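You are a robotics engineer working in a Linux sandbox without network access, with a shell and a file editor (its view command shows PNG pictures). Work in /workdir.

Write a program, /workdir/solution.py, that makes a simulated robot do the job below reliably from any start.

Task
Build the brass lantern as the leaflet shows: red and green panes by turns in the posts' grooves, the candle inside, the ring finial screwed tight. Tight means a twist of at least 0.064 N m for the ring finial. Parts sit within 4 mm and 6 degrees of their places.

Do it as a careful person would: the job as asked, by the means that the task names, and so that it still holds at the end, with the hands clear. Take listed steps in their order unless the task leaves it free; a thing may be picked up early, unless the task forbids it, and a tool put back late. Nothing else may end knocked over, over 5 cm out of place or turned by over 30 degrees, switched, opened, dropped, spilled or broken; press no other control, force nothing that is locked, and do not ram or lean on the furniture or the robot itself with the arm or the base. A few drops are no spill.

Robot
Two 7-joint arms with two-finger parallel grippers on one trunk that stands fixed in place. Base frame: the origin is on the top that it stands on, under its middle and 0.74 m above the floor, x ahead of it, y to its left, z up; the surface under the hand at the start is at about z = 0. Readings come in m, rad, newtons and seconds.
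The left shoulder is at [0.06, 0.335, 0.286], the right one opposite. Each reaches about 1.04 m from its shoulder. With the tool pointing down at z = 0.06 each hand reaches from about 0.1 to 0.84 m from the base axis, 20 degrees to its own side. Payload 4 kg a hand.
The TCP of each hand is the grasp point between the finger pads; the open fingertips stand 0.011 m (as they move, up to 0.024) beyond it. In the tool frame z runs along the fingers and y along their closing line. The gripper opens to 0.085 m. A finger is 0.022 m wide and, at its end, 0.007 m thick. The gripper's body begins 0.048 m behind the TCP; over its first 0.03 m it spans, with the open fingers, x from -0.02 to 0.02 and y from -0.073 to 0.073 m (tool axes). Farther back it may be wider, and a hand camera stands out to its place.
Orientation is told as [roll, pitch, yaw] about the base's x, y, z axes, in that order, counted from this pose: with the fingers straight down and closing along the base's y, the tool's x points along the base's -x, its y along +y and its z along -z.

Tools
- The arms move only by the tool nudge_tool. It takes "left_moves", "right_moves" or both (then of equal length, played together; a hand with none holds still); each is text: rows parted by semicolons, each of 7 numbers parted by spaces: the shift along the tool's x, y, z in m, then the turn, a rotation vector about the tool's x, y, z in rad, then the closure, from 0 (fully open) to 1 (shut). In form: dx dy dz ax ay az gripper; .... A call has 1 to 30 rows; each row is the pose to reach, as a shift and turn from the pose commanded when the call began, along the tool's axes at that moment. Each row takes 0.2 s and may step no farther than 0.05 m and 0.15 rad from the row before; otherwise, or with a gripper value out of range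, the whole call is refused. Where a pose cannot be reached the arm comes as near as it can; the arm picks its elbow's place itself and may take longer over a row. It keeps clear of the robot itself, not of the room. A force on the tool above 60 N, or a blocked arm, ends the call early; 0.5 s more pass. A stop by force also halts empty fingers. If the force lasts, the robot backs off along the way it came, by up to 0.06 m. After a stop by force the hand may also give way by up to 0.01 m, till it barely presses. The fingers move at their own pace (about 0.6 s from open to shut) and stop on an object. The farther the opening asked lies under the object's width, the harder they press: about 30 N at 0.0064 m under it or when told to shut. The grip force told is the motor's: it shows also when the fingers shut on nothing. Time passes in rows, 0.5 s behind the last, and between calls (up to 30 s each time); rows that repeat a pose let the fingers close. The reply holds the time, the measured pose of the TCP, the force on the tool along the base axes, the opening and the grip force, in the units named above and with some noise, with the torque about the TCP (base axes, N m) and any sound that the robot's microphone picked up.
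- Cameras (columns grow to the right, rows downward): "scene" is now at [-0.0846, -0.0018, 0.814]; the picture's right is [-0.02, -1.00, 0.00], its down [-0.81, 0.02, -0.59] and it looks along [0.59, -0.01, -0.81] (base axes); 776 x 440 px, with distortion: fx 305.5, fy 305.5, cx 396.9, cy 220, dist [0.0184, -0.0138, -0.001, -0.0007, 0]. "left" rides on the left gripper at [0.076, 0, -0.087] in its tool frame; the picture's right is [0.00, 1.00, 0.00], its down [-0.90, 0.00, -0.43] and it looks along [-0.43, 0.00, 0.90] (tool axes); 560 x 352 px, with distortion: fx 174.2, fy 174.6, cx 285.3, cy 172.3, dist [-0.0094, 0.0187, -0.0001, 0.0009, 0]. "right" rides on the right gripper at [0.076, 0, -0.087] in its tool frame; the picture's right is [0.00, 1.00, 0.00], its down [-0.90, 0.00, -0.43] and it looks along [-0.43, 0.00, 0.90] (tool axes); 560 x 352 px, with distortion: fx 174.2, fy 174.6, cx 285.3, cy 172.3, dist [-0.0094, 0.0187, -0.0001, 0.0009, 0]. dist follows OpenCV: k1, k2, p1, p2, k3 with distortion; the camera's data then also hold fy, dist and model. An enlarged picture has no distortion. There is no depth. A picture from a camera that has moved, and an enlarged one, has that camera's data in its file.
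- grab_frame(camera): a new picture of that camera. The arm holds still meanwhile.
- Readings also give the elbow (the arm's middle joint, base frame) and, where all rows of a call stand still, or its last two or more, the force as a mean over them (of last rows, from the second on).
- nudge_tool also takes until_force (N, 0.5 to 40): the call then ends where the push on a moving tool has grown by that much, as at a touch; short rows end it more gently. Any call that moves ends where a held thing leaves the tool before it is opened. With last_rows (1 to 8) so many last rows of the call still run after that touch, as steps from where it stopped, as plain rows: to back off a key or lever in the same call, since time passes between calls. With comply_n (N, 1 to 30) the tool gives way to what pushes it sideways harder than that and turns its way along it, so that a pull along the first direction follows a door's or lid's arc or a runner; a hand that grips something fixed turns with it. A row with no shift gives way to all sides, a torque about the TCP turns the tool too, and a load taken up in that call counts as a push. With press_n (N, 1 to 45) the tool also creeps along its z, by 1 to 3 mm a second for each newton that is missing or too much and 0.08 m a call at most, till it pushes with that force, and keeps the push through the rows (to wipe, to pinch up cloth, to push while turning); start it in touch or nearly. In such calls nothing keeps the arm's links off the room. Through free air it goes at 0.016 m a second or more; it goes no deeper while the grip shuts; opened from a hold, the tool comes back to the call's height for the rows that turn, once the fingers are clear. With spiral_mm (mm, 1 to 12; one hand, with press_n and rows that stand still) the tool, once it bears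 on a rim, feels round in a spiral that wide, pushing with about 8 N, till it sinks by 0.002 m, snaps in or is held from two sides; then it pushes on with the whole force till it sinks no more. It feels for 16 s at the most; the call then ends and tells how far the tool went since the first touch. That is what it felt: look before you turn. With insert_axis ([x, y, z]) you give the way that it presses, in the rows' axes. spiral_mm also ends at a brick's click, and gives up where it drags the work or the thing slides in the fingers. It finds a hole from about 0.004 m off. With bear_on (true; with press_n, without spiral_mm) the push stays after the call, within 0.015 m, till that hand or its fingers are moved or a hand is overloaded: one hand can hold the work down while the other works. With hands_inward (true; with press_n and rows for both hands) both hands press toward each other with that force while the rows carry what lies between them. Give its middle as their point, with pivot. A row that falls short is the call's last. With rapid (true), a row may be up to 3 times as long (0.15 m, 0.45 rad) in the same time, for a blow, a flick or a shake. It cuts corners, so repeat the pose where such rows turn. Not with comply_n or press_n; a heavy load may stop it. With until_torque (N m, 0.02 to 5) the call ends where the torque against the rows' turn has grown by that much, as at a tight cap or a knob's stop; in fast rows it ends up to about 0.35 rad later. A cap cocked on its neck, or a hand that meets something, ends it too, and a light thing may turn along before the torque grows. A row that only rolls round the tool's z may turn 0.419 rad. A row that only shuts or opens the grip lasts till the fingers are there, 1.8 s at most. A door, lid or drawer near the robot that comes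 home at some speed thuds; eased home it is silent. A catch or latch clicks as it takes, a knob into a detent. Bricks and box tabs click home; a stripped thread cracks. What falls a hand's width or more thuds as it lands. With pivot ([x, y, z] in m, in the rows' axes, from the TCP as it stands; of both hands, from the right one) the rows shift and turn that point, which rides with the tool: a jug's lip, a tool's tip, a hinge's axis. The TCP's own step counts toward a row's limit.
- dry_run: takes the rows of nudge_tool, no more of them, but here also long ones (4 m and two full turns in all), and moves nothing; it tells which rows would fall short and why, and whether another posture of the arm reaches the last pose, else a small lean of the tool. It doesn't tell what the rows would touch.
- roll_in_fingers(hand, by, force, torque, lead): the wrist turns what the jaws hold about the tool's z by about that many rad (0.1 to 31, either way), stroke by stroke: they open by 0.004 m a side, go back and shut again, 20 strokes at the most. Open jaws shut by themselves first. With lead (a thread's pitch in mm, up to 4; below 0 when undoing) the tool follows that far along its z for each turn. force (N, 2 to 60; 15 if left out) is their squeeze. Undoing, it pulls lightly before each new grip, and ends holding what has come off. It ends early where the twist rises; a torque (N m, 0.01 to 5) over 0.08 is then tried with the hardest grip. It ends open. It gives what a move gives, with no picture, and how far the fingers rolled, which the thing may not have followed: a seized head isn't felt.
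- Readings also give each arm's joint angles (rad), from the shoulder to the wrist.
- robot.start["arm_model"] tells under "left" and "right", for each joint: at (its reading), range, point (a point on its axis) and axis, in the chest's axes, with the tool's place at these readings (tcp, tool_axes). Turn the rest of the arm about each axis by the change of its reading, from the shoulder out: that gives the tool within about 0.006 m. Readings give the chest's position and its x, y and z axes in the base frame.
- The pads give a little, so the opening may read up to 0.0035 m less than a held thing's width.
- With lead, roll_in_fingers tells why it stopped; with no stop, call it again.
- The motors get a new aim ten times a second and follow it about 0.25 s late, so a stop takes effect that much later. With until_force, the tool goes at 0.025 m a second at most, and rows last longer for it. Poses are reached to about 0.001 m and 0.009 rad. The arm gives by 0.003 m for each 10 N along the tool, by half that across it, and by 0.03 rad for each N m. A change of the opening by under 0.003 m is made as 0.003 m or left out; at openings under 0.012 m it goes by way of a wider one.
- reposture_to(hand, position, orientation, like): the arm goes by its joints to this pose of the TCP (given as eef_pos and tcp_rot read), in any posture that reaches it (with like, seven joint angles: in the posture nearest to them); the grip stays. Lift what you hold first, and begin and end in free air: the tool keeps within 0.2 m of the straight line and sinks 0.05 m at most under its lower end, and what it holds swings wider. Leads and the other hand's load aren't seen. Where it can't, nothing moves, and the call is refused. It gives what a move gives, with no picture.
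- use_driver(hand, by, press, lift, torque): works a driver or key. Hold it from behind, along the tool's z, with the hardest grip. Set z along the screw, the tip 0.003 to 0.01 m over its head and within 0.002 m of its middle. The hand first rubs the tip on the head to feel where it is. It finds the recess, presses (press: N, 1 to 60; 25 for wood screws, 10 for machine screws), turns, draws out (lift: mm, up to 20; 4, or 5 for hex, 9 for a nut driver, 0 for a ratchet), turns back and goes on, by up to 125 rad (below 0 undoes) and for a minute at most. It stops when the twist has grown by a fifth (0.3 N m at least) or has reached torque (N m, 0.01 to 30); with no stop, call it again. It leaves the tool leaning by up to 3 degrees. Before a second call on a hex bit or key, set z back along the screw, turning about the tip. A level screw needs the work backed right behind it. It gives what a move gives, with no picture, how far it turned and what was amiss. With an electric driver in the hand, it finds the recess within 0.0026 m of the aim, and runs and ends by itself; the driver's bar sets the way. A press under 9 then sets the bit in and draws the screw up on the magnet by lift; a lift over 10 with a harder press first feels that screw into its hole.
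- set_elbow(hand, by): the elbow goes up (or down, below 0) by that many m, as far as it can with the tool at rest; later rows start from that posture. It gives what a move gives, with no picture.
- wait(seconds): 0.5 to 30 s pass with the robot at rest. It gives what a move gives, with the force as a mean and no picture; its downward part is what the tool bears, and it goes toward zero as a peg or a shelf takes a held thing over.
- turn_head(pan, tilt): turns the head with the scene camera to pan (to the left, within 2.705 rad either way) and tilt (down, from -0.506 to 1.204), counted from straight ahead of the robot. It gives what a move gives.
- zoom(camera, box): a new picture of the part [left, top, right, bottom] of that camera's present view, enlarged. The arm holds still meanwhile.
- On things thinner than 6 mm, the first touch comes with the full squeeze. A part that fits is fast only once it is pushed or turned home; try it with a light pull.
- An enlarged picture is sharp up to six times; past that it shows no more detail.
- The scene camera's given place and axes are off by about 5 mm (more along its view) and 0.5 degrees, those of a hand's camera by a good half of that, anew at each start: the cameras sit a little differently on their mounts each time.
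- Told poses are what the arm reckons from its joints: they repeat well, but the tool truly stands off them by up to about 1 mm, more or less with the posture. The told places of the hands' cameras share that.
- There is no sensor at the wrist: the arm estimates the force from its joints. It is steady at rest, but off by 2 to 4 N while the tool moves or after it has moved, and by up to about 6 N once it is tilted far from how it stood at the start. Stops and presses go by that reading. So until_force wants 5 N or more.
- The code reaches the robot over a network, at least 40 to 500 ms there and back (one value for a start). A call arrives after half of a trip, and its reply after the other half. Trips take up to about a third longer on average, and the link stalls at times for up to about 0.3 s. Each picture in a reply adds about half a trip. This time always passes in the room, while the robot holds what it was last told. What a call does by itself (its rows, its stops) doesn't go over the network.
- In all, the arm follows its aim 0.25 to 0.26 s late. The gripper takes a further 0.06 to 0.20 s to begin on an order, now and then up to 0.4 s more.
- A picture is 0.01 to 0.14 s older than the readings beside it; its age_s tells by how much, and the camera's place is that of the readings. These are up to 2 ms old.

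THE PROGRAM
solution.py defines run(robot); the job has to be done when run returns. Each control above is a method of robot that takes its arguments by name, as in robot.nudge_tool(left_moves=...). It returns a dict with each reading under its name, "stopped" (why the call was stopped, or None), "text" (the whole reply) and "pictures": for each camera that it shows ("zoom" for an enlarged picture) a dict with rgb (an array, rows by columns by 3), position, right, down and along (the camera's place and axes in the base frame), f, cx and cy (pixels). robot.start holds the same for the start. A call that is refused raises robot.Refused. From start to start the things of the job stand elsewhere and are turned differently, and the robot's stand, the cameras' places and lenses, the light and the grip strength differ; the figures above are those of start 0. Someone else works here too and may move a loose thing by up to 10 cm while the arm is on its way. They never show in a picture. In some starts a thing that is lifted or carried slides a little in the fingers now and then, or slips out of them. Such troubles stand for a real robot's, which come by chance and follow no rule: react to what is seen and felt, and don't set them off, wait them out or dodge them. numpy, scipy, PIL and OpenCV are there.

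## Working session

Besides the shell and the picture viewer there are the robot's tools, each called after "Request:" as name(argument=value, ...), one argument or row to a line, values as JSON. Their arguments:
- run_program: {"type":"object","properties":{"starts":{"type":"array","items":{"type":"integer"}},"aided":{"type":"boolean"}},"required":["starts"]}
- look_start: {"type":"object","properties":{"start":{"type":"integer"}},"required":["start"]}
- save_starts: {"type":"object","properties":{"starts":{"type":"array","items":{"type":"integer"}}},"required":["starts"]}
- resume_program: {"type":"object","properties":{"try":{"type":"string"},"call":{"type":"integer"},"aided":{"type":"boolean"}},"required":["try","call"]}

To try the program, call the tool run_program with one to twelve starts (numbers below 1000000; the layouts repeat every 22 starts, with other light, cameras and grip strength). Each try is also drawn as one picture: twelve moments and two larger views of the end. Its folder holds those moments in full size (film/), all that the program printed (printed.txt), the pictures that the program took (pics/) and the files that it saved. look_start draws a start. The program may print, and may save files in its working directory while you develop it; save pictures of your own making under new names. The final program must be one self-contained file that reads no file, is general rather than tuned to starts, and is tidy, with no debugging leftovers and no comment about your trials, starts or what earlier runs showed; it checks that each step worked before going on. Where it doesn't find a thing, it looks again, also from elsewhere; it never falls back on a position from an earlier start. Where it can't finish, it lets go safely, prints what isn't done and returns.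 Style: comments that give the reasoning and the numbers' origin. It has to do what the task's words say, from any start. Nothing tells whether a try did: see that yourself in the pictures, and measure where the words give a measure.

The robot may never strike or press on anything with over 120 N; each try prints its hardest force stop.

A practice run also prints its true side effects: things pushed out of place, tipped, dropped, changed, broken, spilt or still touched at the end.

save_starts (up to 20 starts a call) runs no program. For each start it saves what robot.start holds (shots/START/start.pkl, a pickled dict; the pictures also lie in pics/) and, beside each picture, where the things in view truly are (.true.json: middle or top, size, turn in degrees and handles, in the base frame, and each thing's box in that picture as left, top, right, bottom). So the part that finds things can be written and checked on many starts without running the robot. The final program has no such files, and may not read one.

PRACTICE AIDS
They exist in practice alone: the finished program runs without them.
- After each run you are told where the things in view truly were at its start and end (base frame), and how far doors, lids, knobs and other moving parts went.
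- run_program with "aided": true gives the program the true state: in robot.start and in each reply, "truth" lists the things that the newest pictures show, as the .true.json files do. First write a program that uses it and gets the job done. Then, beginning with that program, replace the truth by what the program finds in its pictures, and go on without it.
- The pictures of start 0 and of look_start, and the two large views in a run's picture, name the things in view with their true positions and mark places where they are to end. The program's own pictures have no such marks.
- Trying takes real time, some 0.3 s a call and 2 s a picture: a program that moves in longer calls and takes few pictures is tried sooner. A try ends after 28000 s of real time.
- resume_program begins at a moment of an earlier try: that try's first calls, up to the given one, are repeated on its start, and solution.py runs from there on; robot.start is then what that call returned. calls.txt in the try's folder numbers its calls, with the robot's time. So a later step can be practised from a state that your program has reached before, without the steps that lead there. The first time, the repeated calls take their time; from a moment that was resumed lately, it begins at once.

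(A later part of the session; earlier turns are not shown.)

```bash
cd /workdir; cat runs/022_start3/log.txt | cut -c1-250
```

```text
[3 717]    . nudge r [ 0.4516 -0.0024  0.2502] F [-0.7, 1.0, 0.1] M [-0.14, 0.05, 0.09] w 0.0415 q7 -0.78  
[4 719]    . nudge r [0.451  0.0006 0.2514] F [-1.3, -0.3, 0.9] M [0.04, -0.1, -0.07] w 0.0503 q7 -0.283  
[5 720]    . nudge r [ 0.4523 -0.0002  0.2466] F [-2.0, -0.5, 1.3] M [0.06, -0.2, 0.03] w 0.0503 q7 -0.278  
[6 732]    . roll_ r [ 0.4517 -0.0002  0.247 ] F [-1.8, 0.1, 0.1] M [0.07, -0.1, -0.03] w 0.0411 q7 -0.471 the twist at the wrist rose to the torque asked for {'fingers rolled': 0.035, 'strokes': 2}
[6 732]    T ['fingers rolled: 0.035', 'strokes: 2', 'stopped: the twist at the wrist rose to the torque asked for']
[7 735]    . nudge r [ 0.4513 -0.0011  0.2471] F [-0.4, 0.1, -1.4] M [0.12, 0.06, 0.05] w 0.0411 q7 -0.058  
[8 736]    . nudge r [0.4519 0.0005 0.2472] F [-2.4, -0.2, -1.3] M [0.13, -0.25, -0.02] w 0.0503 q7 -0.265  
[9 737]    . nudge r [ 0.4518 -0.0005  0.2471] F [-1.7, 0.3, -1.1] M [0.08, -0.1, -0.01] w 0.0503 q7 -0.258  
[10 739]    . nudge r [ 0.4518 -0.0004  0.2473] F [-1.6, 0.5, -0.7] M [0.07, -0.1, -0.02] w 0.0279 q7 -0.257  
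[10 739] gripped 0.0279 [451.8  -0.4 247.3] y55.9 t179.5
[11 741]    . nudge r [ 0.452  -0.0006  0.2473] F [-1.2, 0.1, -0.4] M [0.13, -0.04, 0.09] w 0.0279 q7 -0.307 stopped in row 9 (right hand): the torque grew by the amount asked; the commanded pose is  
[11 741] bears stopped in row 9 (right hand): the torque grew by the amount asked; the commanded pose is now the measured one
[12 741] see crown 0.5 top [-0.2  2.   0.7] [-0.2 -0.1 -7.5]
[12 741] see roof 0.58 top [-0.3  3.5  0.4] [-0.   0.1 -9.3]
[12 741] see finial 0.52 top [0.7 1.9 0.7] [-0.5 -0.2 -0. ]
[12 741] top [  0.7   1.9 120.3] y-7.2 t0.5 | [  0.9   2.2 135.5] y50.5 t0.1 | [  0.9   1.6 208.7] y-0.0 t0.6
[13 743]    . nudge r [ 0.4521 -0.0007  0.2473] F [-1.5, -0.1, -0.5] M [0.13, -0.05, 0.02] w 0.0503 q7 -0.307  
[14 743] see crown 0.54 top [1.2 0.6 0.1] [-0.6  0.2  0.4]
[14 743] see roof 0.58 top [1.2 0.  0.1] [ 0.1 -0.   0.4]
[14 743] see finial 0.61 top [ 1.1 -0.  -0.1] [ 0.3  0.6 -0. ]
[14 743] top [  1.7   2.2 120.3] y-6.7 t0.7 | [  1.9   2.3 135.6] y51.0 t0.1 | [  1.6   1.7 208.6] y-0.0 t0.4
[15 745]    . nudge r [ 0.4528 -0.0007  0.2475] F [-1.5, -0.2, -1.1] M [0.13, -0.1, -0.04] w 0.0503 q7 -0.251  
[16 746]    . nudge r [ 0.451  -0.0013  0.2471] F [-0.6, 0.2, -0.3] M [0.05, 0.05, 0.0] w 0.0503 q7 -0.26  
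[17 748]    . nudge r [ 0.4511 -0.0009  0.2471] F [-0.5, -0.3, 0.6] M [0.08, -0.02, -0.03] w 0.0275 q7 -0.26  
[18 748] see crown 0.55 top [-0.9  0.7 -0.3] [0.2 0.4 0.1]
[18 748] see roof 0.56 top [-1.4  1.1 -0.3] [-0.2  0.1  0.2]
[18 748] see finial 0.55 top [-1.   1.6  0.8] [ 0.3 -0.1  0. ]
[18 748] top [  0.7   3.1 120. ] y-6.7 t0.4 | [  0.7   3.2 135.3] y51.1 t0.1 | [  0.8   3.5 209.4] y-0.0 t0.2
[19 751]    . nudge r [ 0.4513 -0.0003  0.2469] F [-1.8, 1.2, 0.7] M [-0.04, 0.07, 0.43] w 0.0275 q7 -0.991  
[20 751] see crown 0.5 top [ 1.5 -1.6 -0. ] [ 0.5 -0.1 -2.3]
[20 751] see roof 0.47 top [ 2.6 -1.3  0.2] [ 0.2  0.  -2.3]
[20 751] see finial 0.57 top [ 2.2 -1.6 -0.6] [ 0.4  0.5 -0. ]
[20 751] top [  2.2   1.6 120. ] y-9.0 t0.1 | [  2.9   2.  135.5] y48.8 t0.1 | [  2.7   2.1 208.8] y-0.0 t0.9
[21 753]    . nudge r [ 0.4517 -0.0005  0.2468] F [-0.4, 0.2, 0.1] M [-0.02, 0.09, -0.08] w 0.0503 q7 -1.016  
[22 753] see crown 0.54 top [-0.3  0.2 -0.1] [ 0. -0.  2.]
[22 753] see roof 0.48 top [-0.3  0.3  0.1] [-0.1  0.1  1.9]
[22 753] see finial 0.63 top [-0.9  0.3 -0.6] [-0.4  0.1  0. ]
[22 753] top [  2.    1.8 119.9] y-6.9 t0.1 | [  2.5   2.2 135.6] y50.8 t0.1 | [  1.7   2.3 208.3] y-0.0 t0.9
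[23 756]    . nudge r [ 0.4522 -0.0005  0.2476] F [-0.6, 0.8, -0.1] M [-0.11, 0.04, -0.05] w 0.0503 q7 -0.251  
[24 756]    . nudge r [ 0.4515 -0.0007  0.2472] F [-0.8, 0.6, 0.3] M [-0.03, 0.06, 0.0] w 0.0503 q7 -0.262  
[25 758]    . nudge r [ 0.4515 -0.0006  0.2472] F [-0.8, 0.5, 0.6] M [-0.03, 0.02, 0.01] w 0.0275 q7 -0.264  
[26 758] see crown 0.55 top [-0.8  1.3  0.1] [-0.5  0.5 -0. ]
[26 758] see roof 0.58 top [-1.7  0.8 -0.1] [-0.1 -0.1  0.3]
[26 758] see finial 0.57 top [-0.9  0.8  0.9] [-0.1 -0.5  0. ]
[26 758] top [  1.    2.9 120. ] y-7.0 t0.6 | [  1.1   3.  135.5] y51.1 t0.1 | [  1.1   3.  209.1] y0.0 t0.3
[27 761]    . nudge r [ 0.4513 -0.0005  0.2472] F [-1.9, 0.4, 0.8] M [0.36, 0.14, 0.62] w 0.0275 q7 -0.99  
[28 761] see crown 0.51 top [ 1.8 -1.8  0. ] [ 0.5 -0.3 -3. ]
[28 761] see roof 0.48 top [ 2.9 -1.4  0.3] [ 0.2  0.  -3.1]
[28 761] see finial 0.58 top [ 2.4 -1.4 -0.5] [ 0.5  0.6 -0. ]
[28 761] top [  2.9   1.3 120. ] y-9.9 t0.2 | [  3.7   1.6 135.7] y48.0 t0.1 | [  3.1   1.8 208.7] y-0.0 t1.0
[29 763]    . nudge r [ 0.4518 -0.0004  0.2472] F [-0.6, 0.2, 0.8] M [0.12, 0.07, 0.01] w 0.0503 q7 -1.004  
[30 763] see crown 0.56 top [-0.3  0.2 -0.2] [ 0.1 -0.1  2.3]
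[30 763] see roof 0.49 top [-0.3  0.5 -0.1] [-0.1  0.1  2.1]
[30 763] see finial 0.62 top [-0.7  0.4 -0.6] [-0.2  0.1  0. ]
[30 763] top [  2.7   1.6 119.8] y-7.6 t0.2 | [  3.3   1.8 135.7] y50.1 t0.2 | [  2.4   2.  208.1] y0.0 t1.0
[31 766]    . nudge r [ 0.4517 -0.0007  0.2468] F [-1.6, 0.6, -0.3] M [-0.11, -0.18, -0.02] w 0.0503 q7 -0.258  
[32 767]    . nudge r [ 0.4518 -0.0007  0.247 ] F [-1.9, 0.8, -0.4] M [-0.14, -0.22, -0.02] w 0.0503 q7 -0.26  
[33 768]    . nudge r [ 0.4523 -0.0003  0.2478] F [-1.0, 0.9, -0.6] M [-0.05, -0.08, -0.08] w 0.0275 q7 -0.26  
[34 768] see crown 0.54 top [-1.1  1.4  0.2] [-0.1  0.6 -0.3]
[34 768] see roof 0.58 top [-2.2  1.3 -0.2] [-0.2 -0.2  0.4]
[34 768] see finial 0.54 top [-1.3  1.4  1.1] [-0.3 -0.8  0. ]
[34 768] top [  1.3   3.  120. ] y-8.0 t0.6 | [  1.5   3.3 135.5] y50.5 t0.1 | [  1.6   3.3 209.2] y0.0 t0.2
[35 771]    . nudge r [ 0.452  -0.0003  0.2478] F [-2.2, 1.3, 0.2] M [0.04, 0.01, 0.47] w 0.0275 q7 -0.979  
[36 771] see crown 0.51 top [ 0.9 -1.4  0. ] [ 0.1 -0.5 -1.9]
[36 771] see roof 0.47 top [ 2.1 -1.6  0.3] [ 0.2 -0.  -2.5]
[36 771] see finial 0.53 top [ 1.6 -1.6 -0.4] [ 0.7  0.5 -0. ]
[36 771] top [  2.5   1.6 120. ] y-9.9 t0.2 | [  3.3   1.8 135.7] y48.0 t0.1 | [  2.8   2.  208.8] y0.0 t0.9
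[37 774]    . nudge r [ 0.4523 -0.0005  0.2477] F [-1.5, 0.0, 0.5] M [-0.03, -0.01, -0.01] w 0.0503 q7 -0.997  
[38 774] see crown 0.56 top [ 0.4  0.1 -0.2] [-0.2 -0.1  2.2]
[38 774] see roof 0.49 top [ 0.4  0.3 -0.1] [-0.   0.2  2. ]
[38 774] see finial 0.64 top [ 0.1  0.2 -0.6] [-0.2  0.3  0. ]
[38 774] top [  2.9   1.6 119.8] y-7.7 t0.1 | [  3.5   1.9 135.6] y50.0 t0.2 | [  2.8   2.1 208.2] y0.0 t1.0
[39 777]    . nudge r [ 0.4522 -0.0004  0.247 ] F [-1.0, -0.3, 0.9] M [0.09, -0.02, -0.11] w 0.0503 q7 -0.251  
[40 778]    . nudge r [ 0.4523 -0.0005  0.2481] F [-1.0, -0.1, 0.8] M [0.06, -0.07, -0.07] w 0.0503 q7 -0.244  
[41 780]    . nudge r [ 0.4515 -0.0006  0.2483] F [-1.0, -0.5, 3.1] M [-0.01, -0.16, 0.0] w 0.0275 q7 -0.255  
[42 780] see crown 0.54 top [-1.8  1.6  0.3] [ 0.1  0.5 -0.1]
[42 780] see roof 0.57 top [-3.2  1.7 -0.1] [-0.4 -0.1  0.2]
[42 780] see finial 0.57 top [-2.3  1.7  0.9] [-0.2 -0.4  0. ]
[42 780] top [  0.9   3.4 120.1] y-7.9 t0.5 | [  0.9   3.6 135.5] y50.2 t0.3 | [  0.7   3.8 209.1] y0.0 t0.6
[43 783]    . nudge r [ 0.4513 -0.0002  0.2472] F [-2.5, 2.2, 1.1] M [-0.05, 0.05, 0.47] w 0.0275 q7 -0.976  
[44 783] see crown 0.52 top [ 1.5 -1.6 -0.2] [ 0.2 -0.3 -2.2]
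[44 783] see roof 0.48 top [ 2.8 -1.6  0. ] [ 0.3 -0.1 -2.3]
[44 783] see finial 0.59 top [ 2.2 -1.5 -0.7] [ 0.5  0.4 -0. ]
[44 783] top [  2.5   1.8 119.8] y-10.0 t0.4 | [  3.4   2.2 135.6] y47.9 t0.0 | [  2.7   2.4 208.4] y0.0 t1.1
[45 785]    . nudge r [ 0.4516 -0.0003  0.2472] F [-0.7, 0.8, 0.4] M [-0.15, 0.07, -0.1] w 0.0503 q7 -0.993  
[45 785] TROUBLE the top does not stay straight
[46 786]    . nudge r [ 0.4513 -0.0009  0.2872] F [-1.2, 1.3, -0.2] M [-0.02, -0.02, -0.09] w 0.0503 q7 -0.97  
[47 786] see crown 0.52 top [ 0.2 -0.4 -0. ] [ 0.1 -0.1  2.2]
[47 786] see roof 0.53 top [-0.1 -0.3 -0.2] [-0.1  0.   2.1]
[47 786] see finial 0.53 top [ 0.1 -0.1 -0.1] [-0.6  0.2  0.1]
[47 786] top [  2.8   1.4 119.8] y-7.8 t0.4 | [  3.3   1.8 135.4] y50.0 t0.0 | [  2.7   2.  208.4] y0.1 t1.2
[48 789]    . nudge r [ 0.4525 -0.0002  0.2869] F [-1.5, 1.0, -1.8] M [-0.2, -0.15, -0.05] w 0.0503 q7 -0.209  
[49 791]    . nudge r [0.4523 0.0004 0.2466] F [-1.7, 1.1, 0.7] M [-0.09, -0.08, 0.03] w 0.0503 q7 -0.248  
[50 793]    . nudge r [0.4522 0.0002 0.2475] F [-1.1, 1.0, -0.1] M [-0.12, -0.2, 0.0] w 0.0275 q7 -0.26  
[51 793] see crown 0.52 top [-1.9  1.5  0.2] [-0.1  0.4 -0.2]
[51 793] see roof 0.57 top [-2.7  1.4 -0. ] [-0.2 -0.   0.2]
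[51 793] see finial 0.52 top [-2.2  1.3  1. ] [-0.1 -1.   0. ]
[51 793] top [  0.8   3.  120. ] y-8.0 t0.5 | [  0.9   3.2 135.4] y50.2 t0.2 | [  1.1   3.4 209.4] y0.1 t0.2
[52 796]    . nudge r [0.4516 0.0005 0.2472] F [-0.9, 1.5, -0.2] M [0.1, 0.02, 0.43] w 0.0275 q7 -0.988  
[53 796] see crown 0.52 top [ 0.6 -1.   0.1] [-0.1 -0.3 -1.9]
[53 796] see roof 0.47 top [ 1.4 -1.   0.3] [ 0.  -0.1 -2.1]
[53 796] see finial 0.5 top [ 1.2 -1.1  0.1] [-0.   0.2 -0. ]
[53 796] top [  1.5   1.9 120.1] y-9.9 t0.2 | [  2.3   2.3 135.7] y48.1 t0.3 | [  2.1   2.2 209.5] y0.1 t0.4
[54 798]    . nudge r [0.4518 0.0003 0.2472] F [-1.3, 0.2, -0.4] M [0.05, 0.03, -0.04] w 0.0503 q7 -1.004  
[55 798] see crown 0.54 top [ 0.2  0.1 -0.1] [ 0.1 -0.1  1.9]
[55 798] see roof 0.48 top [0.4 0.2 0. ] [0.2 0.3 1.7]
[55 798] see finial 0.63 top [-0.5  0.3 -1.1] [ 0.1  0.3 -0. ]
[55 798] top [  1.7   2.  120. ] y-7.9 t0.3 | [  2.2   2.4 135.7] y49.8 t0.1 | [  1.4   2.5 208.4] y0.1 t0.7
[56 801]    . nudge r [ 0.4526 -0.0007  0.2466] F [-1.6, 0.6, 0.2] M [0.08, -0.05, 0.01] w 0.0503 q7 -0.244  
[57 802]    . nudge r [ 0.4514 -0.0005  0.2477] F [-1.5, 0.8, 0.2] M [0.0, -0.05, 0.02] w 0.0503 q7 -0.248  
[58 803]    . nudge r [0.4515 0.0007 0.2478] F [-0.7, 0.7, 1.1] M [-0.02, -0.01, -0.09] w 0.0275 q7 -0.26  
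[59 803] see crown 0.54 top [-1.2  1.4  0.1] [-0.3  0.3 -0.1]
[59 803] see roof 0.58 top [-2.3  1.2  0. ] [-0.3 -0.1  0.2]
[59 803] see finial 0.54 top [-1.4  1.1  0.9] [-0.1 -0.7  0. ]
[59 803] top [  0.4   3.3 120.2] y-8.0 t0.3 | [  0.4   3.6 135.7] y50.0 t0.2 | [  0.4   3.7 209.3] y0.1 t0.1
[60 806]    . nudge r [0.4512 0.0006 0.2477] F [-1.4, 1.9, -0.5] M [-0.06, 0.05, 0.63] w 0.0275 q7 -0.977  
[61 806] see crown 0.54 top [ 1.  -1.1 -0.1] [ 0.3 -0.1 -1.9]
[61 806] see roof 0.47 top [ 2.1 -1.1  0.2] [ 0.1 -0.  -2.1]
[61 806] see finial 0.55 top [ 1.7 -0.9 -0.4] [0.3 0.5 0. ]
[61 806] top [  1.5   2.3 120.1] y-10.0 t0.3 | [  2.3   2.7 135.9] y47.9 t0.1 | [  1.8   2.9 208.9] y0.1 t0.6
[62 808]    . nudge r [0.4516 0.0003 0.2476] F [-0.8, 1.1, -0.8] M [-0.12, 0.07, 0.08] w 0.0503 q7 -0.993  
[63 808] see crown 0.53 top [ 0.3 -0.1 -0. ] [-0.1 -0.3  2.3]
[63 808] see roof 0.49 top [ 0.3 -0.1 -0.1] [0.  0.1 2. ]
[63 808] see finial 0.65 top [-0.1 -0.1 -0.7] [0.  0.1 0. ]
[63 808] top [  1.9   2.1 120. ] y-7.7 t0.2 | [  2.5   2.5 135.7] y50.0 t0.1 | [  1.6   2.8 208.2] y0.1 t0.7
[64 812]    . nudge r [ 0.4529 -0.0006  0.2474] F [-0.9, -0.4, -0.3] M [0.06, -0.02, -0.03] w 0.0503 q7 -0.25  
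[65 812]    . nudge r [0.4513 0.     0.2473] F [-0.7, -0.2, -0.2] M [0.03, 0.03, -0.04] w 0.0503 q7 -0.257  
[66 814]    . nudge r [ 0.4515 -0.0001  0.2473] F [-0.4, -0.2, -0.4] M [0.06, 0.07, -0.01] w 0.0275 q7 -0.257  
[67 814] see crown 0.54 top [-0.9  1.5  0.2] [-0.5  0.4 -0.2]
[67 814] see roof 0.58 top [-2.   1.1 -0.1] [-0.2 -0.1  0.3]
[67 814] see finial 0.54 top [-1.1  1.   1. ] [-0.4 -0.5  0. ]
[67 814] top [  0.8   3.4 120.2] y-7.8 t0.5 | [  0.8   3.5 135.7] y50.3 t0.3 | [  0.8   3.6 209.3] y0.1 t0.2
[68 818]    . nudge r [ 0.4513 -0.0001  0.2472] F [-3.2, 0.7, -0.1] M [0.12, -0.09, 0.43] w 0.0275 q7 -0.979  
[69 818] see crown 0.52 top [ 1.2 -1.7 -0.1] [ 0.4 -0.2 -2.1]
[69 818] see roof 0.48 top [ 2.3 -1.6  0.1] [ 0.2 -0.1 -2.3]
[69 818] see finial 0.58 top [ 2.  -1.4 -0.5] [ 0.5  0.6 -0. ]
[69 818] top [  2.1   1.9 120.1] y-9.9 t0.1 | [  2.9   2.3 135.7] y47.9 t0.1 | [  2.4   2.4 208.8] y0.1 t0.8
[70 820]    . nudge r [ 0.4518 -0.0003  0.2472] F [-1.7, -0.1, 0.1] M [0.02, -0.04, -0.04] w 0.0503 q7 -0.993  
[71 820] see crown 0.54 top [ 0.4  0.  -0.2] [-0.1 -0.2  1.9]
[71 820] see roof 0.49 top [ 0.5 -0.  -0. ] [0.1 0.1 1.8]
[71 820] see finial 0.62 top [ 0.2 -0.1 -0.4] [ 0.   0.1 -0. ]
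[71 820] top [  2.6   1.8 119.9] y-7.9 t0.1 | [  3.2   2.2 135.7] y49.7 t0.1 | [  2.5   2.3 208.4] y0.1 t0.9
[72 823]    . nudge r [ 0.452  -0.001   0.2474] F [-1.3, -0.5, 0.2] M [0.12, 0.0, -0.01] w 0.0503 q7 -0.246  
[73 824]    . nudge r [0.4516 0.     0.2472] F [-1.4, -0.6, 0.2] M [0.18, 0.0, 0.0] w 0.0503 q7 -0.255  
[74 826]    . nudge r [ 0.4518 -0.0001  0.2474] F [-1.1, -0.6, 0.1] M [0.14, 0.04, 0.04] w 0.0275 q7 -0.255  
[75 826] see crown 0.54 top [-1.2  1.3  0.1] [-0.1  0.5 -0.1]
[75 826] see roof 0.57 top [-2.3  1.3 -0.2] [-0.2 -0.   0.3]
[75 826] see finial 0.56 top [-1.4  1.4  0.9] [-0.4 -0.7  0. ]
[75 826] top [  1.2   3.2 120. ] y-8.1 t0.4 | [  1.2   3.4 135.5] y50.0 t0.2 | [  1.5   3.6 209.3] y0.1 t0.1
[76 829]    . nudge r [0.4511 0.0007 0.2474] F [-2.4, -0.2, 0.0] M [0.1, -0.01, 0.47] w 0.0275 q7 -0.983  
[77 829] see crown 0.52 top [ 0.5 -0.8  0.1] [ 0.2 -0.2 -2.7]
[77 829] see roof 0.48 top [ 1.5 -0.6  0.3] [ 0.1  0.1 -2.8]
[77 829] see finial 0.54 top [ 1.2 -0.6 -0.1] [0.  0.5 0. ]
[77 829] top [  1.7   2.4 120.1] y-10.8 t0.2 | [  2.5   2.8 135.8] y47.2 t0.1 | [  2.4   2.9 209.2] y0.1 t0.6
[78 831]    . nudge r [0.4515 0.0007 0.2474] F [-0.8, -0.4, 0.6] M [0.12, 0.05, -0.06] w 0.0503 q7 -1.0  
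[78 831] TROUBLE the top does not stay straight
[79 832]    . nudge r [ 0.4511 -0.0001  0.2882] F [-2.1, -0.2, -0.7] M [0.03, -0.12, -0.04] w 0.0503 q7 -0.965  
[80 832] see crown 0.52 top [ 0.1 -1.  -0.5] [ 0.4 -0.3  2.2]
[80 832] see roof 0.53 top [-0.1 -0.8 -0.6] [-0.  -0.1  2.1]
[80 832] see finial 0.56 top [-0.  -0.4 -0.6] [-0.5  0.2  0. ]
[80 832] top [  2.    1.7 119.6] y-8.5 t0.4 | [  2.6   2.1 135.2] y49.3 t0.1 | [  2.2   2.2 208.6] y0.1 t0.9
[81 834]    . nudge r [ 0.4527 -0.0003  0.2878] F [-1.0, 0.9, 0.4] M [-0.17, -0.09, 0.0] w 0.0503 q7 -0.215  
[82 837]    . nudge r [ 0.4521 -0.0001  0.2466] F [-1.8, -0.7, 0.8] M [0.18, -0.04, 0.04] w 0.0503 q7 -0.248  
[83 838]    . nudge r [ 0.4521 -0.0001  0.2468] F [-1.6, -1.0, 0.8] M [0.16, 0.02, -0.01] w 0.0275 q7 -0.248  
[84 838] see crown 0.55 top [-0.8  1.7  0.5] [-0.3  0.6 -0.3]
[84 838] see roof 0.57 top [-1.6  1.3  0.1] [-0.  -0.1  0.2]
[84 838] see finial 0.56 top [-1.3  1.1  0.7] [ 0.2 -0.8  0. ]
[84 838] top [  1.    3.3 120.1] y-8.8 t0.5 | [  1.1   3.5 135.3] y49.5 t0.2 | [  1.4   3.5 209.3] y0.2 t0.3
[85 841]    . nudge r [0.4516 0.0004 0.2468] F [-2.9, 0.5, 0.0] M [0.16, -0.07, 0.48] w 0.0275 q7 -0.977  
[86 841] see crown 0.52 top [ 1.2 -1.  -0.3] [ 0.  -0.4 -1.7]
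[86 841] see roof 0.47 top [ 2.3 -0.8  0.1] [ 0.1  0.1 -2.2]
[86 841] see finial 0.54 top [ 2.  -1.  -0.4] [ 0.4  0.6 -0. ]
[86 841] top [  2.4   2.2 119.8] y-10.5 t0.2 | [  3.1   2.6 135.5] y47.3 t0.0 | [  3.    2.6 208.9] y0.2 t0.6
[87 843]    . nudge r [0.4519 0.0002 0.2467] F [-1.4, 0.0, -0.1] M [-0.01, -0.07, 0.02] w 0.0503 q7 -0.984  
< truncated lines 176-549 >
...55  
[265 1072] see crown 0.59 top [-0.2  0.8  0.2] [-0.   0.7 -0.1]
[265 1072] see roof 0.57 top [-1.3  0.7  0. ] [-0.1 -0.1  0.2]
[265 1072] see finial 0.55 top [-0.8  0.7  0.7] [-0.4 -0.6  0. ]
[265 1072] top [  0.5   2.6 120. ] y-10.5 t0.5 | [  0.6   3.  135.6] y47.5 t0.2 | [  0.7   3.  209.3] y0.3 t0.3
[266 1075]    . nudge r [0.451  0.0002 0.2476] F [-2.1, 1.6, 0.8] M [-0.04, -0.15, 0.31] w 0.0275 q7 -0.939  
[267 1075] see crown 0.52 top [ 0.9 -0.9  0. ] [ 0.2 -0.3 -1.2]
[267 1075] see roof 0.48 top [ 1.7 -0.9  0.1] [ 0.1 -0.  -1.4]
[267 1075] see finial 0.5 top [ 1.4 -1.  -0.2] [ 0.4  0.4 -0. ]
[267 1075] top [  1.5   1.8 120. ] y-11.7 t0.1 | [  2.2   2.2 135.7] y46.1 t0.1 | [  1.9   2.1 209.1] y0.3 t0.4
[268 1077]    . nudge r [0.4514 0.0001 0.2473] F [-1.5, -0.1, 0.8] M [-0.06, -0.09, -0.11] w 0.0503 q7 -0.949  
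[269 1077] see crown 0.6 top [-0.1 -0.  -0.1] [-0.1 -0.2  1.6]
[269 1077] see roof 0.5 top [ 0.2 -0.   0.1] [0.  0.1 1.5]
[269 1077] see finial 0.64 top [-0.3  0.1 -0.7] [-0.1  0.2  0. ]
[269 1077] top [  1.5   1.7 119.9] y-10.2 t0.3 | [  2.2   2.  135.8] y47.6 t0.1 | [  1.5   2.1 208.5] y0.3 t0.6
[270 1080]    . nudge r [ 0.4519 -0.0006  0.2472] F [-0.5, 0.6, -0.2] M [-0.04, 0.03, -0.07] w 0.0503 q7 -0.248  
[271 1081]    . nudge r [ 0.4523 -0.0003  0.2478] F [-0.5, 0.3, -0.2] M [0.06, -0.03, -0.06] w 0.0503 q7 -0.255  
[272 1083]    . nudge r [0.4521 0.0001 0.2477] F [-0.8, 0.6, -0.2] M [0.05, -0.04, -0.06] w 0.0275 q7 -0.255  
[273 1083] see crown 0.58 top [-0.3  0.9 -0. ] [-0.1  0.6 -0.2]
[273 1083] see roof 0.57 top [-1.4  0.9 -0.1] [-0.  -0.1  0.2]
[273 1083] see finial 0.54 top [-0.7  1.1  0.9] [-0.1 -0.7  0. ]
[273 1083] top [  1.    2.6 119.9] y-10.3 t0.5 | [  1.    3.1 135.7] y47.8 t0.1 | [  1.3   3.2 209.4] y0.3 t0.3
[274 1086]    . nudge r [0.4517 0.0009 0.2474] F [-0.4, 1.0, -0.9] M [-0.07, 0.1, 0.35] w 0.0272 q7 -0.948  
[275 1086] see crown 0.53 top [ 0.3 -0.8  0. ] [ 0.2 -0.4 -1.4]
[275 1086] see roof 0.48 top [ 1.  -0.7  0. ] [-0.1 -0.  -1.7]
[275 1086] see finial 0.49 top [ 1.  -0.9  0. ] [-0.1  0.4 -0. ]
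[275 1086] top [  1.4   1.9 119.9] y-11.8 t0.1 | [  2.2   2.3 135.7] y46.2 t0.2 | [  2.    2.2 209.4] y0.3 t0.4
[276 1088]    . nudge r [0.4517 0.0008 0.2474] F [-0.4, 0.7, -0.9] M [0.01, 0.04, -0.06] w 0.0503 q7 -0.956  
[276 1088] TROUBLE the top does not stay straight
[277 1089]    . nudge r [0.452  0.0009 0.2883] F [-1.0, 0.6, -0.2] M [-0.04, -0.05, -0.08] w 0.0503 q7 -0.92  
[278 1089] see crown 0.6 top [-0.6  0.   0.1] [ 0.2 -0.3  1.7]
[278 1089] see roof 0.53 top [-0.5  0.2 -0. ] [-0.1  0.1  1.6]
[278 1089] see finial 0.52 top [-0.7  0.5 -0.6] [-0.2 -0.1  0. ]
[278 1089] top [  1.   2. 120.] y-10.1 t0.3 | [  1.6   2.3 135.7] y47.8 t0.3 | [  1.4   2.6 208.8] y0.3 t0.5
[279 1092]    . nudge r [ 0.453  -0.0013  0.2874] F [-2.4, 0.5, -0.6] M [-0.11, -0.28, -0.12] w 0.0503 q7 -0.209  
[280 1095]    . nudge r [0.451  0.     0.2477] F [-2.7, -0.6, -0.2] M [0.0, -0.36, -0.13] w 0.0503 q7 -0.251  
[281 1096]    . nudge r [0.451  0.     0.2479] F [-2.4, -0.7, 0.0] M [0.03, -0.33, -0.1] w 0.0275 q7 -0.251  
[282 1096] see crown 0.56 top [-0.4  1.3 -0.1] [-0.2  0.5 -0.1]
[282 1096] see roof 0.57 top [-1.3  1.1 -0.3] [ 0.  -0.   0.1]
[282 1096] see finial 0.55 top [-1.   0.9  0.3] [ 0.1 -0.2  0. ]
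[282 1096] top [  0.3   3.2 119.9] y-10.2 t0.3 | [  0.4   3.6 135.5] y47.9 t0.2 | [  0.6   3.6 209.1] y0.4 t0.4
[283 1099]    . nudge r [0.4508 0.0005 0.2477] F [-1.6, 0.3, -0.6] M [0.02, 0.05, 0.36] w 0.0275 q7 -0.946  
[284 1099] see crown 0.53 top [ 1.3 -0.8  0.2] [ 0.1 -0.3 -1.6]
[284 1099] see roof 0.48 top [ 2.3 -0.7  0.2] [ 0.2  0.1 -1.9]
[284 1099] see finial 0.55 top [ 1.9 -0.8 -0.2] [ 0.5  0.7 -0. ]
[284 1099] top [  1.7   2.4 120.1] y-11.8 t0.1 | [  2.4   2.8 135.7] y45.9 t0.2 | [  2.1   2.9 208.9] y0.3 t0.7
[285 1102]    . nudge r [0.4513 0.0005 0.2477] F [-0.5, 0.2, -0.7] M [0.02, 0.07, -0.07] w 0.0503 q7 -0.962  
[286 1102] see crown 0.59 top [-0.1 -0.4 -0. ] [ 0.1 -0.3  1.8]
[286 1102] see roof 0.5 top [-0.  -0.5  0.2] [ 0.  -0.   1.9]
[286 1102] see finial 0.62 top [-0.3 -0.4 -0.2] [ 0.   0.1 -0. ]
[286 1102] top [  1.7   2.  120.1] y-10.0 t0.3 | [  2.3   2.3 135.9] y47.8 t0.2 | [  1.7   2.5 208.8] y0.3 t0.8
[287 1105]    . nudge r [ 0.4524 -0.0009  0.2475] F [-0.5, 0.5, 0.5] M [0.02, 0.04, -0.11] w 0.0503 q7 -0.243  
[288 1106]    . nudge r [0.4512 0.0006 0.2473] F [-0.4, -0.1, 0.4] M [0.06, 0.02, -0.07] w 0.0503 q7 -0.248  
[289 1107]    . nudge r [0.4512 0.0005 0.2473] F [-0.6, -0.5, 0.9] M [0.05, -0.09, -0.04] w 0.0275 q7 -0.255  
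[290 1107] see crown 0.56 top [-1.3  1.3  0. ] [-0.1  0.6 -0.1]
[290 1107] see roof 0.57 top [-2.5  1.3 -0.3] [-0.2 -0.2  0.2]
[290 1107] see finial 0.56 top [-1.8  1.3  0.5] [-0.3 -0.7  0. ]
[290 1107] top [  0.2   3.3 120.1] y-10.1 t0.3 | [  0.3   3.7 135.6] y48.0 t0.2 | [  0.4   3.8 209.3] y0.3 t0.2
[291 1110]    . nudge r [0.451  0.0004 0.2471] F [-2.4, 1.8, -0.3] M [0.06, -0.25, 0.25] w 0.0272 q7 -0.948  
[292 1110] see crown 0.54 top [ 1.1 -1.1  0.1] [ 0.1 -0.4 -1.7]
[292 1110] see roof 0.48 top [ 2.2 -1.2  0.1] [ 0.2  0.1 -2. ]
[292 1110] see finial 0.55 top [ 1.9 -1.3 -0.2] [ 0.3  0.5 -0. ]
[292 1110] top [  1.5   2.2 120.2] y-11.8 t0.1 | [  2.2   2.6 135.7] y46.0 t0.0 | [  2.    2.6 209.1] y0.3 t0.5
[293 1112]    . nudge r [0.4516 0.0003 0.2471] F [-1.8, 0.6, -0.5] M [-0.07, -0.21, -0.17] w 0.0503 q7 -0.956  
[294 1112] see crown 0.59 top [ 0.2 -0.3 -0.4] [-0.1  0.1  1.8]
[294 1112] see roof 0.49 top [ 0.3 -0.4 -0. ] [-0.   0.1  1.8]
[294 1112] see finial 0.64 top [-0.1 -0.3 -0.7] [-0.3  0.3  0. ]
[294 1112] top [  1.7   1.8 119.8] y-10.0 t0.1 | [  2.4   2.1 135.7] y47.8 t0.1 | [  1.7   2.1 208.4] y0.4 t0.8
[295 1115]    . nudge r [ 0.4522 -0.0002  0.2471] F [-0.7, 1.0, 0.2] M [-0.13, -0.07, -0.05] w 0.0503 q7 -0.243  
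[296 1116]    . nudge r [ 0.4522 -0.0006  0.247 ] F [-0.7, 1.1, 0.3] M [-0.15, -0.09, -0.12] w 0.0503 q7 -0.239  
[297 1118]    . nudge r [ 0.4522 -0.0006  0.247 ] F [-0.7, 1.0, 0.3] M [-0.13, -0.04, -0.1] w 0.0275 q7 -0.237  
[298 1118] see crown 0.57 top [-0.6  0.9  0.2] [-0.2  0.5 -0.3]
[298 1118] see roof 0.57 top [-1.5  0.8 -0.1] [ 0.  -0.1  0.1]
[298 1118] see finial 0.58 top [-0.8  0.7  0.8] [-0.  -0.6  0. ]
[298 1118] top [  0.9   2.7 120. ] y-10.2 t0.5 | [  1.    3.1 135.6] y48.0 t0.0 | [  1.3   2.8 209.2] y0.4 t0.3
[299 1120]    . nudge r [ 0.4514 -0.0001  0.2469] F [-1.0, 0.9, -0.4] M [0.02, -0.08, 0.33] w 0.0272 q7 -0.949  
[300 1120] see crown 0.54 top [ 0.4 -1.  -0.1] [ 0.1 -0.4 -1.7]
[300 1120] see roof 0.48 top [ 1.2 -0.9  0.1] [-0.  -0.  -1.9]
[300 1120] see finial 0.53 top [ 1.  -0.9 -0. ] [ 0.2  0.4 -0. ]
[300 1120] top [  1.5   1.7 120. ] y-11.9 t0.2 | [  2.2   2.1 135.6] y46.0 t0.0 | [  2.    2.  209.2] y0.4 t0.6
[301 1122]    . nudge r [ 0.4519 -0.0005  0.2479] F [-0.6, 0.4, -0.3] M [-0.03, -0.09, -0.08] w 0.0503 q7 -0.955  
[302 1122] see crown 0.6 top [ 0.2 -0.  -0.2] [-0.  -0.3  1.9]
[302 1122] see roof 0.5 top [ 0.4 -0.   0. ] [0.  0.2 1.7]
[302 1122] see finial 0.61 top [-0.1 -0.  -0.6] [ 0.1  0.2 -0. ]
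[302 1122] top [  1.8   1.7 119.7] y-10.0 t0.2 | [  2.4   1.9 135.6] y47.7 t0.2 | [  1.8   2.  208.6] y0.4 t0.8
[303 1125]    . nudge r [0.4521 0.     0.2471] F [1.0, 1.8, -0.1] M [-0.24, 0.18, -0.02] w 0.0503 q7 -0.243  
[304 1126]    . nudge r [ 0.4517 -0.0002  0.2474] F [0.1, 1.4, 0.2] M [-0.09, 0.14, -0.04] w 0.0503 q7 -0.248  
[305 1128]    . nudge r [ 0.4517 -0.0003  0.2472] F [-0.3, 1.3, 0.4] M [-0.12, 0.12, -0.04] w 0.0275 q7 -0.246  
[306 1128] see crown 0.56 top [-0.9  1.1  0.1] [-0.2  0.5 -0.1]
[306 1128] see roof 0.57 top [-2.   1.  -0.3] [-0.2 -0.2  0.2]
[306 1128] see finial 0.57 top [-1.3  1.1  0.6] [-0.2 -0.8  0. ]
[306 1128] top [  0.7   2.7 119.9] y-10.1 t0.5 | [  0.8   3.  135.4] y47.9 t0.2 | [  1.    3.1 209.2] y0.4 t0.2
[307 1131]    . nudge r [ 0.4517 -0.0001  0.2472] F [-1.4, 0.3, 0.3] M [0.02, -0.08, 0.29] w 0.0275 q7 -0.937  
[308 1131] see crown 0.55 top [ 1.2 -0.8  0.2] [ 0.2 -0.2 -1.7]
[308 1131] see roof 0.48 top [ 2.2 -0.8  0.3] [ 0.2  0.1 -2. ]
[308 1131] see finial 0.56 top [ 1.6 -1.  -0.5] [ 0.6  0.6 -0. ]
[308 1131] top [  2.   2. 120.] y-11.9 t0.2 | [  2.7   2.3 135.6] y45.9 t0.0 | [  2.3   2.4 208.7] y0.4 t0.7
[309 1133]    . nudge r [ 0.452  -0.0001  0.2481] F [-1.3, 0.4, -0.1] M [-0.03, -0.12, -0.17] w 0.0503 q7 -0.949  
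[309 1133] TROUBLE the top does not stay straight
[310 1134]    . nudge r [ 0.4517 -0.0001  0.2877] F [-1.3, 0.4, -0.9] M [-0.09, -0.07, -0.12] w 0.0503 q7 -0.929  
[311 1134] see crown 0.6 top [-0.5 -0.7  0.1] [ 0.2 -0.3  1.7]
[311 1134] see roof 0.53 top [-0.6 -0.4  0.2] [-0.2  0.1  1.8]
[311 1134] see finial 0.52 top [-0.5 -0.3  0.1] [-0.6 -0.   0. ]
[311 1134] top [  1.6   1.4 120.2] y-10.2 t0.2 | [  2.2   1.6 135.8] y47.7 t0.2 | [  1.8   1.8 208.8] y0.4 t0.6
[312 1137]    . nudge r [0.452  0.0002 0.2874] F [-1.2, 1.6, 0.5] M [-0.25, -0.04, -0.04] w 0.0503 q7 -0.209  
[313 1140]    . nudge r [ 0.452  -0.0011  0.2472] F [-1.8, 1.3, 0.4] M [-0.19, -0.19, -0.05] w 0.0503 q7 -0.253  
[314 1141]    . nudge r [ 0.4521 -0.0008  0.2473] F [-1.7, 1.3, -0.1] M [-0.19, -0.15, 0.0] w 0.0275 q7 -0.253  
[315 1141] see crown 0.57 top [-0.4  1.4 -0.1] [ 0.1  0.5 -0.2]
[315 1141] see roof 0.56 top [-1.1  1.2 -0.4] [ 0.1 -0.1  0. ]
[315 1141] see finial 0.59 top [-0.8  1.2  0.3] [-0.1 -0.5  0. ]
[315 1141] top [  1.    2.9 120. ] y-10.4 t0.5 | [  1.1   3.2 135.5] y47.7 t0.0 | [  1.3   3.  209. ] y0.4 t0.3
[316 1144]    . nudge r [ 0.4525 -0.0004  0.2471] F [-1.9, 2.1, 0.3] M [0.0, -0.02, 0.31] w 0.0272 q7 -0.941  
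[317 1144] see crown 0.54 top [ 1.4 -1.1 -0.1] [-0.2 -0.3 -1.4]
[317 1144] see roof 0.49 top [ 2.3 -1.3  0.1] [ 0.1 -0.  -1.6]
[317 1144] see finial 0.53 top [ 2.1 -1.3 -0. ] [ 0.2  0.5 -0. ]
[317 1144] top [  2.5   1.7 119.9] y-11.8 t0.1 | [  3.3   2.  135.6] y46.1 t0.1 | [  3.1   1.7 209. ] y0.4 t0.6
[318 1146]    . nudge r [ 0.4525 -0.0003  0.2471] F [-1.3, 0.8, 0.5] M [-0.08, -0.09, -0.07] w 0.0503 q7 -0.949  
[319 1146] see crown 0.62 top [-0.6 -0.2 -0. ] [-0.1 -0.3  1.6]
[319 1146] see roof 0.49 top [-0.5 -0.1  0.2] [-0.   0.1  1.6]
[319 1146] see finial 0.62 top [-0.9 -0.  -0.4] [ 0.2  0.2 -0. ]
[319 1146] top [  2.1   1.4 119.9] y-10.1 t0.2 | [  2.8   1.7 135.7] y47.7 t0.0 | [  2.2   1.8 208.6] y0.4 t0.8
[320 1149]    . nudge r [ 0.4521 -0.0001  0.2467] F [-1.7, 0.9, 0.8] M [-0.01, -0.12, -0.13] w 0.0503 q7 -0.243  
[321 1150]    . nudge r [ 0.4519 -0.0001  0.2479] F [-1.6, 0.7, 0.7] M [-0.01, -0.06, -0.14] w 0.0503 q7 -0.241  
[322 1151]    . nudge r [ 0.452  -0.0001  0.2479] F [-1.7, 0.8, 0.7] M [0.0, -0.06, -0.1] w 0.0275 q7 -0.241  
[323 1151] see crown 0.54 top [-1.1  1.3  0.3] [-0.1  0.7 -0.2]
[323 1151] see roof 0.56 top [-2.3  1.4 -0. ] [-0.2 -0.1  0.1]
[323 1151] see finial 0.56 top [-1.6  1.4  0.8] [-0.3 -0.7  0. ]
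[323 1151] top [  0.7   2.8 120.3] y-10.4 t0.5 | [  0.8   3.1 135.7] y47.8 t0.1 | [  1.    3.1 209.5] y0.4 t0.2
[324 1154]    . nudge r [ 0.452  -0.0003  0.2478] F [-0.4, 2.0, 0.8] M [-0.09, 0.1, 0.39] w 0.0275 q7 -0.935  
[325 1154] see crown 0.54 top [ 1.  -1.2 -0.3] [ 0.1 -0.4 -1.5]
[325 1154] see roof 0.48 top [ 2.1 -1.2 -0.1] [ 0.1  0.1 -1.8]
[325 1154] see finial 0.54 top [ 1.7 -1.3 -0.5] [ 0.4  0.5 -0. ]
[325 1154] top [  1.9   1.6 120. ] y-11.8 t0.1 | [  2.6   2.  135.6] y46.0 t0.0 | [  2.4   2.  208.9] y0.4 t0.7
[326 1156]    . nudge r [ 0.4519 -0.0003  0.2478] F [0.5, 0.8, 0.4] M [-0.16, 0.12, -0.03] w 0.0503 q7 -0.951  
[327 1156] see crown 0.6 top [-0.4  0.1 -0. ] [-0.1 -0.3  1.4]
[327 1156] see roof 0.49 top [-0.2  0.1  0.2] [0.  0.1 1.4]
[327 1156] see finial 0.62 top [-0.6  0.2 -0.1] [ 0.2  0.1 -0. ]
[327 1156] top [  1.6   1.6 120. ] y-10.4 t0.3 | [  2.3   2.  135.8] y47.4 t0.1 | [  1.7   2.3 208.8] y0.4 t0.9
[328 1159]    . nudge r [ 0.4527 -0.0003  0.2478] F [-2.2, 0.4, -0.1] M [-0.07, -0.33, -0.01] w 0.0503 q7 -0.244  
[329 1160]    . nudge r [ 0.4516 -0.0008  0.2479] F [-2.1, 0.4, 0.2] M [-0.07, -0.3, 0.0] w 0.0503 q7 -0.246  
[330 1161]    . nudge r [ 0.4518 -0.0005  0.2469] F [-1.4, 0.5, 0.4] M [-0.1, -0.19, -0.02] w 0.0275 q7 -0.246  
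[331 1161] see crown 0.58 top [-0.5  0.9  0.1] [-0.1  0.7  0. ]
[331 1161] see roof 0.56 top [-1.5  1.  -0.1] [ 0.  -0.   0.1]
[331 1161] see finial 0.59 top [-0.9  1.   0.5] [-0.5 -0.5  0. ]
[331 1161] top [  0.8   2.6 120.1] y-10.4 t0.5 | [  0.9   3.1 135.8] y47.5 t0.0 | [  1.1   3.1 209.3] y0.4 t0.2
[332 1164]    . nudge r [ 0.4515 -0.      0.2469] F [-1.8, -0.2, 0.0] M [-0.01, 0.06, 0.34] w 0.0275 q7 -0.935  
[333 1164] see crown 0.54 top [ 0.9 -0.9 -0.1] [ 0.3 -0.4 -1.3]
[333 1164] see roof 0.48 top [ 2.  -0.9 -0. ] [ 0.1  0.1 -1.4]
[333 1164] see finial 0.56 top [ 1.5 -1.1 -0.6] [ 0.6  0.6 -0. ]
[333 1164] top [  1.9   1.8 120. ] y-11.7 t0.1 | [  2.6   2.1 135.7] y46.1 t0.2 | [  2.3   2.2 208.7] y0.4 t1.0
[334 1166]    . nudge r [ 0.4514 -0.0001  0.2469] F [-1.0, 0.2, -0.4] M [-0.05, -0.01, -0.02] w 0.0503 q7 -0.951  
[335 1166] see crown 0.62 top [-0.1  0.2  0.1] [-0.2 -0.3  1.2]
[335 1166] see roof 0.5 top [-0.2  0.   0.1] [-0.1 -0.1  1.3]
[335 1166] see finial 0.65 top [-0.5  0.2 -0.3] [-0.5  0.1  0. ]
[335 1166] top [  1.9   1.8 120.1] y-10.5 t0.3 | [  2.6   2.1 135.9] y47.4 t0.1 | [  1.7   2.1 208.4] y0.4 t0.9
[336 1169]    . nudge r [ 0.4527 -0.0005  0.2475] F [-1.1, -0.3, 1.0] M [0.04, -0.12, -0.05] w 0.0503 q7 -0.246  
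[337 1170]    . nudge r [ 0.4513 -0.0002  0.2473] F [-1.1, -0.2, 0.8] M [0.01, -0.08, -0.03] w 0.0503 q7 -0.25  
[338 1172]    . nudge r [ 0.4514 -0.0002  0.2474] F [-0.7, -0.5, 0.7] M [0.01, -0.09, -0.04] w 0.0275 q7 -0.25  
[339 1172] see crown 0.56 top [-1.3  1.1  0. ] [-0.1  0.5  0.1]
[339 1172] see roof 0.57 top [-2.4  1.3 -0.1] [-0.1 -0.1  0.2]
[339 1172] see finial 0.57 top [-1.4  1.2  0.9] [-0.3 -0.6  0. ]
[339 1172] top [  0.4   3.  120.1] y-10.4 t0.4 | [  0.6   3.4 135.8] y47.6 t0.1 | [  0.7   3.3 209.3] y0.4 t0.3
[340 1175]    . nudge r [0.4512 0.     0.2473] F [-2.5, 0.0, -0.3] M [-0.06, 0.04, 0.2] w 0.0275 q7 -0.935  
[341 1175] see crown 0.53 top [ 1.2 -1.3 -0. ] [ 0.3 -0.4 -1.3]
[341 1175] see roof 0.47 top [ 2.2 -1.3 -0.1] [ 0.1  0.  -1.5]
[341 1175] see finial 0.56 top [ 1.8 -1.2 -0.5] [ 0.7  0.5 -0. ]
[341 1175] top [  1.8   1.7 120.1] y-11.7 t0.1 | [  2.6   2.1 135.7] y46.1 t0.0 | [  2.1   2.3 208.8] y0.4 t0.9
[342 1177]    . nudge r [0.4515 0.     0.2472] F [-1.6, -0.2, -0.6] M [-0.05, -0.05, -0.15] w 0.0503 q7 -0.949  
[342 1177] TROUBLE the top does not stay straight
[342 1177] Traceback (most recent call last):
  File "solution.py", line 1682, in run
    try: _run(Spy(robot))
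         ~~~~^^^^^^^^^^^^
  File "solution.py", line 1630, in run
    j.persist(j.tighten); j.persist(j.straighten)
                          ~~~~~~~~~^^^^^^^^^^^^^^
  File "solution.py", line 1570, in persist
    raise Trouble("the same step failed ten times")
<run_path>.Trouble: the same step failed ten times

[342 1177] end real 3066 cpu 107
```

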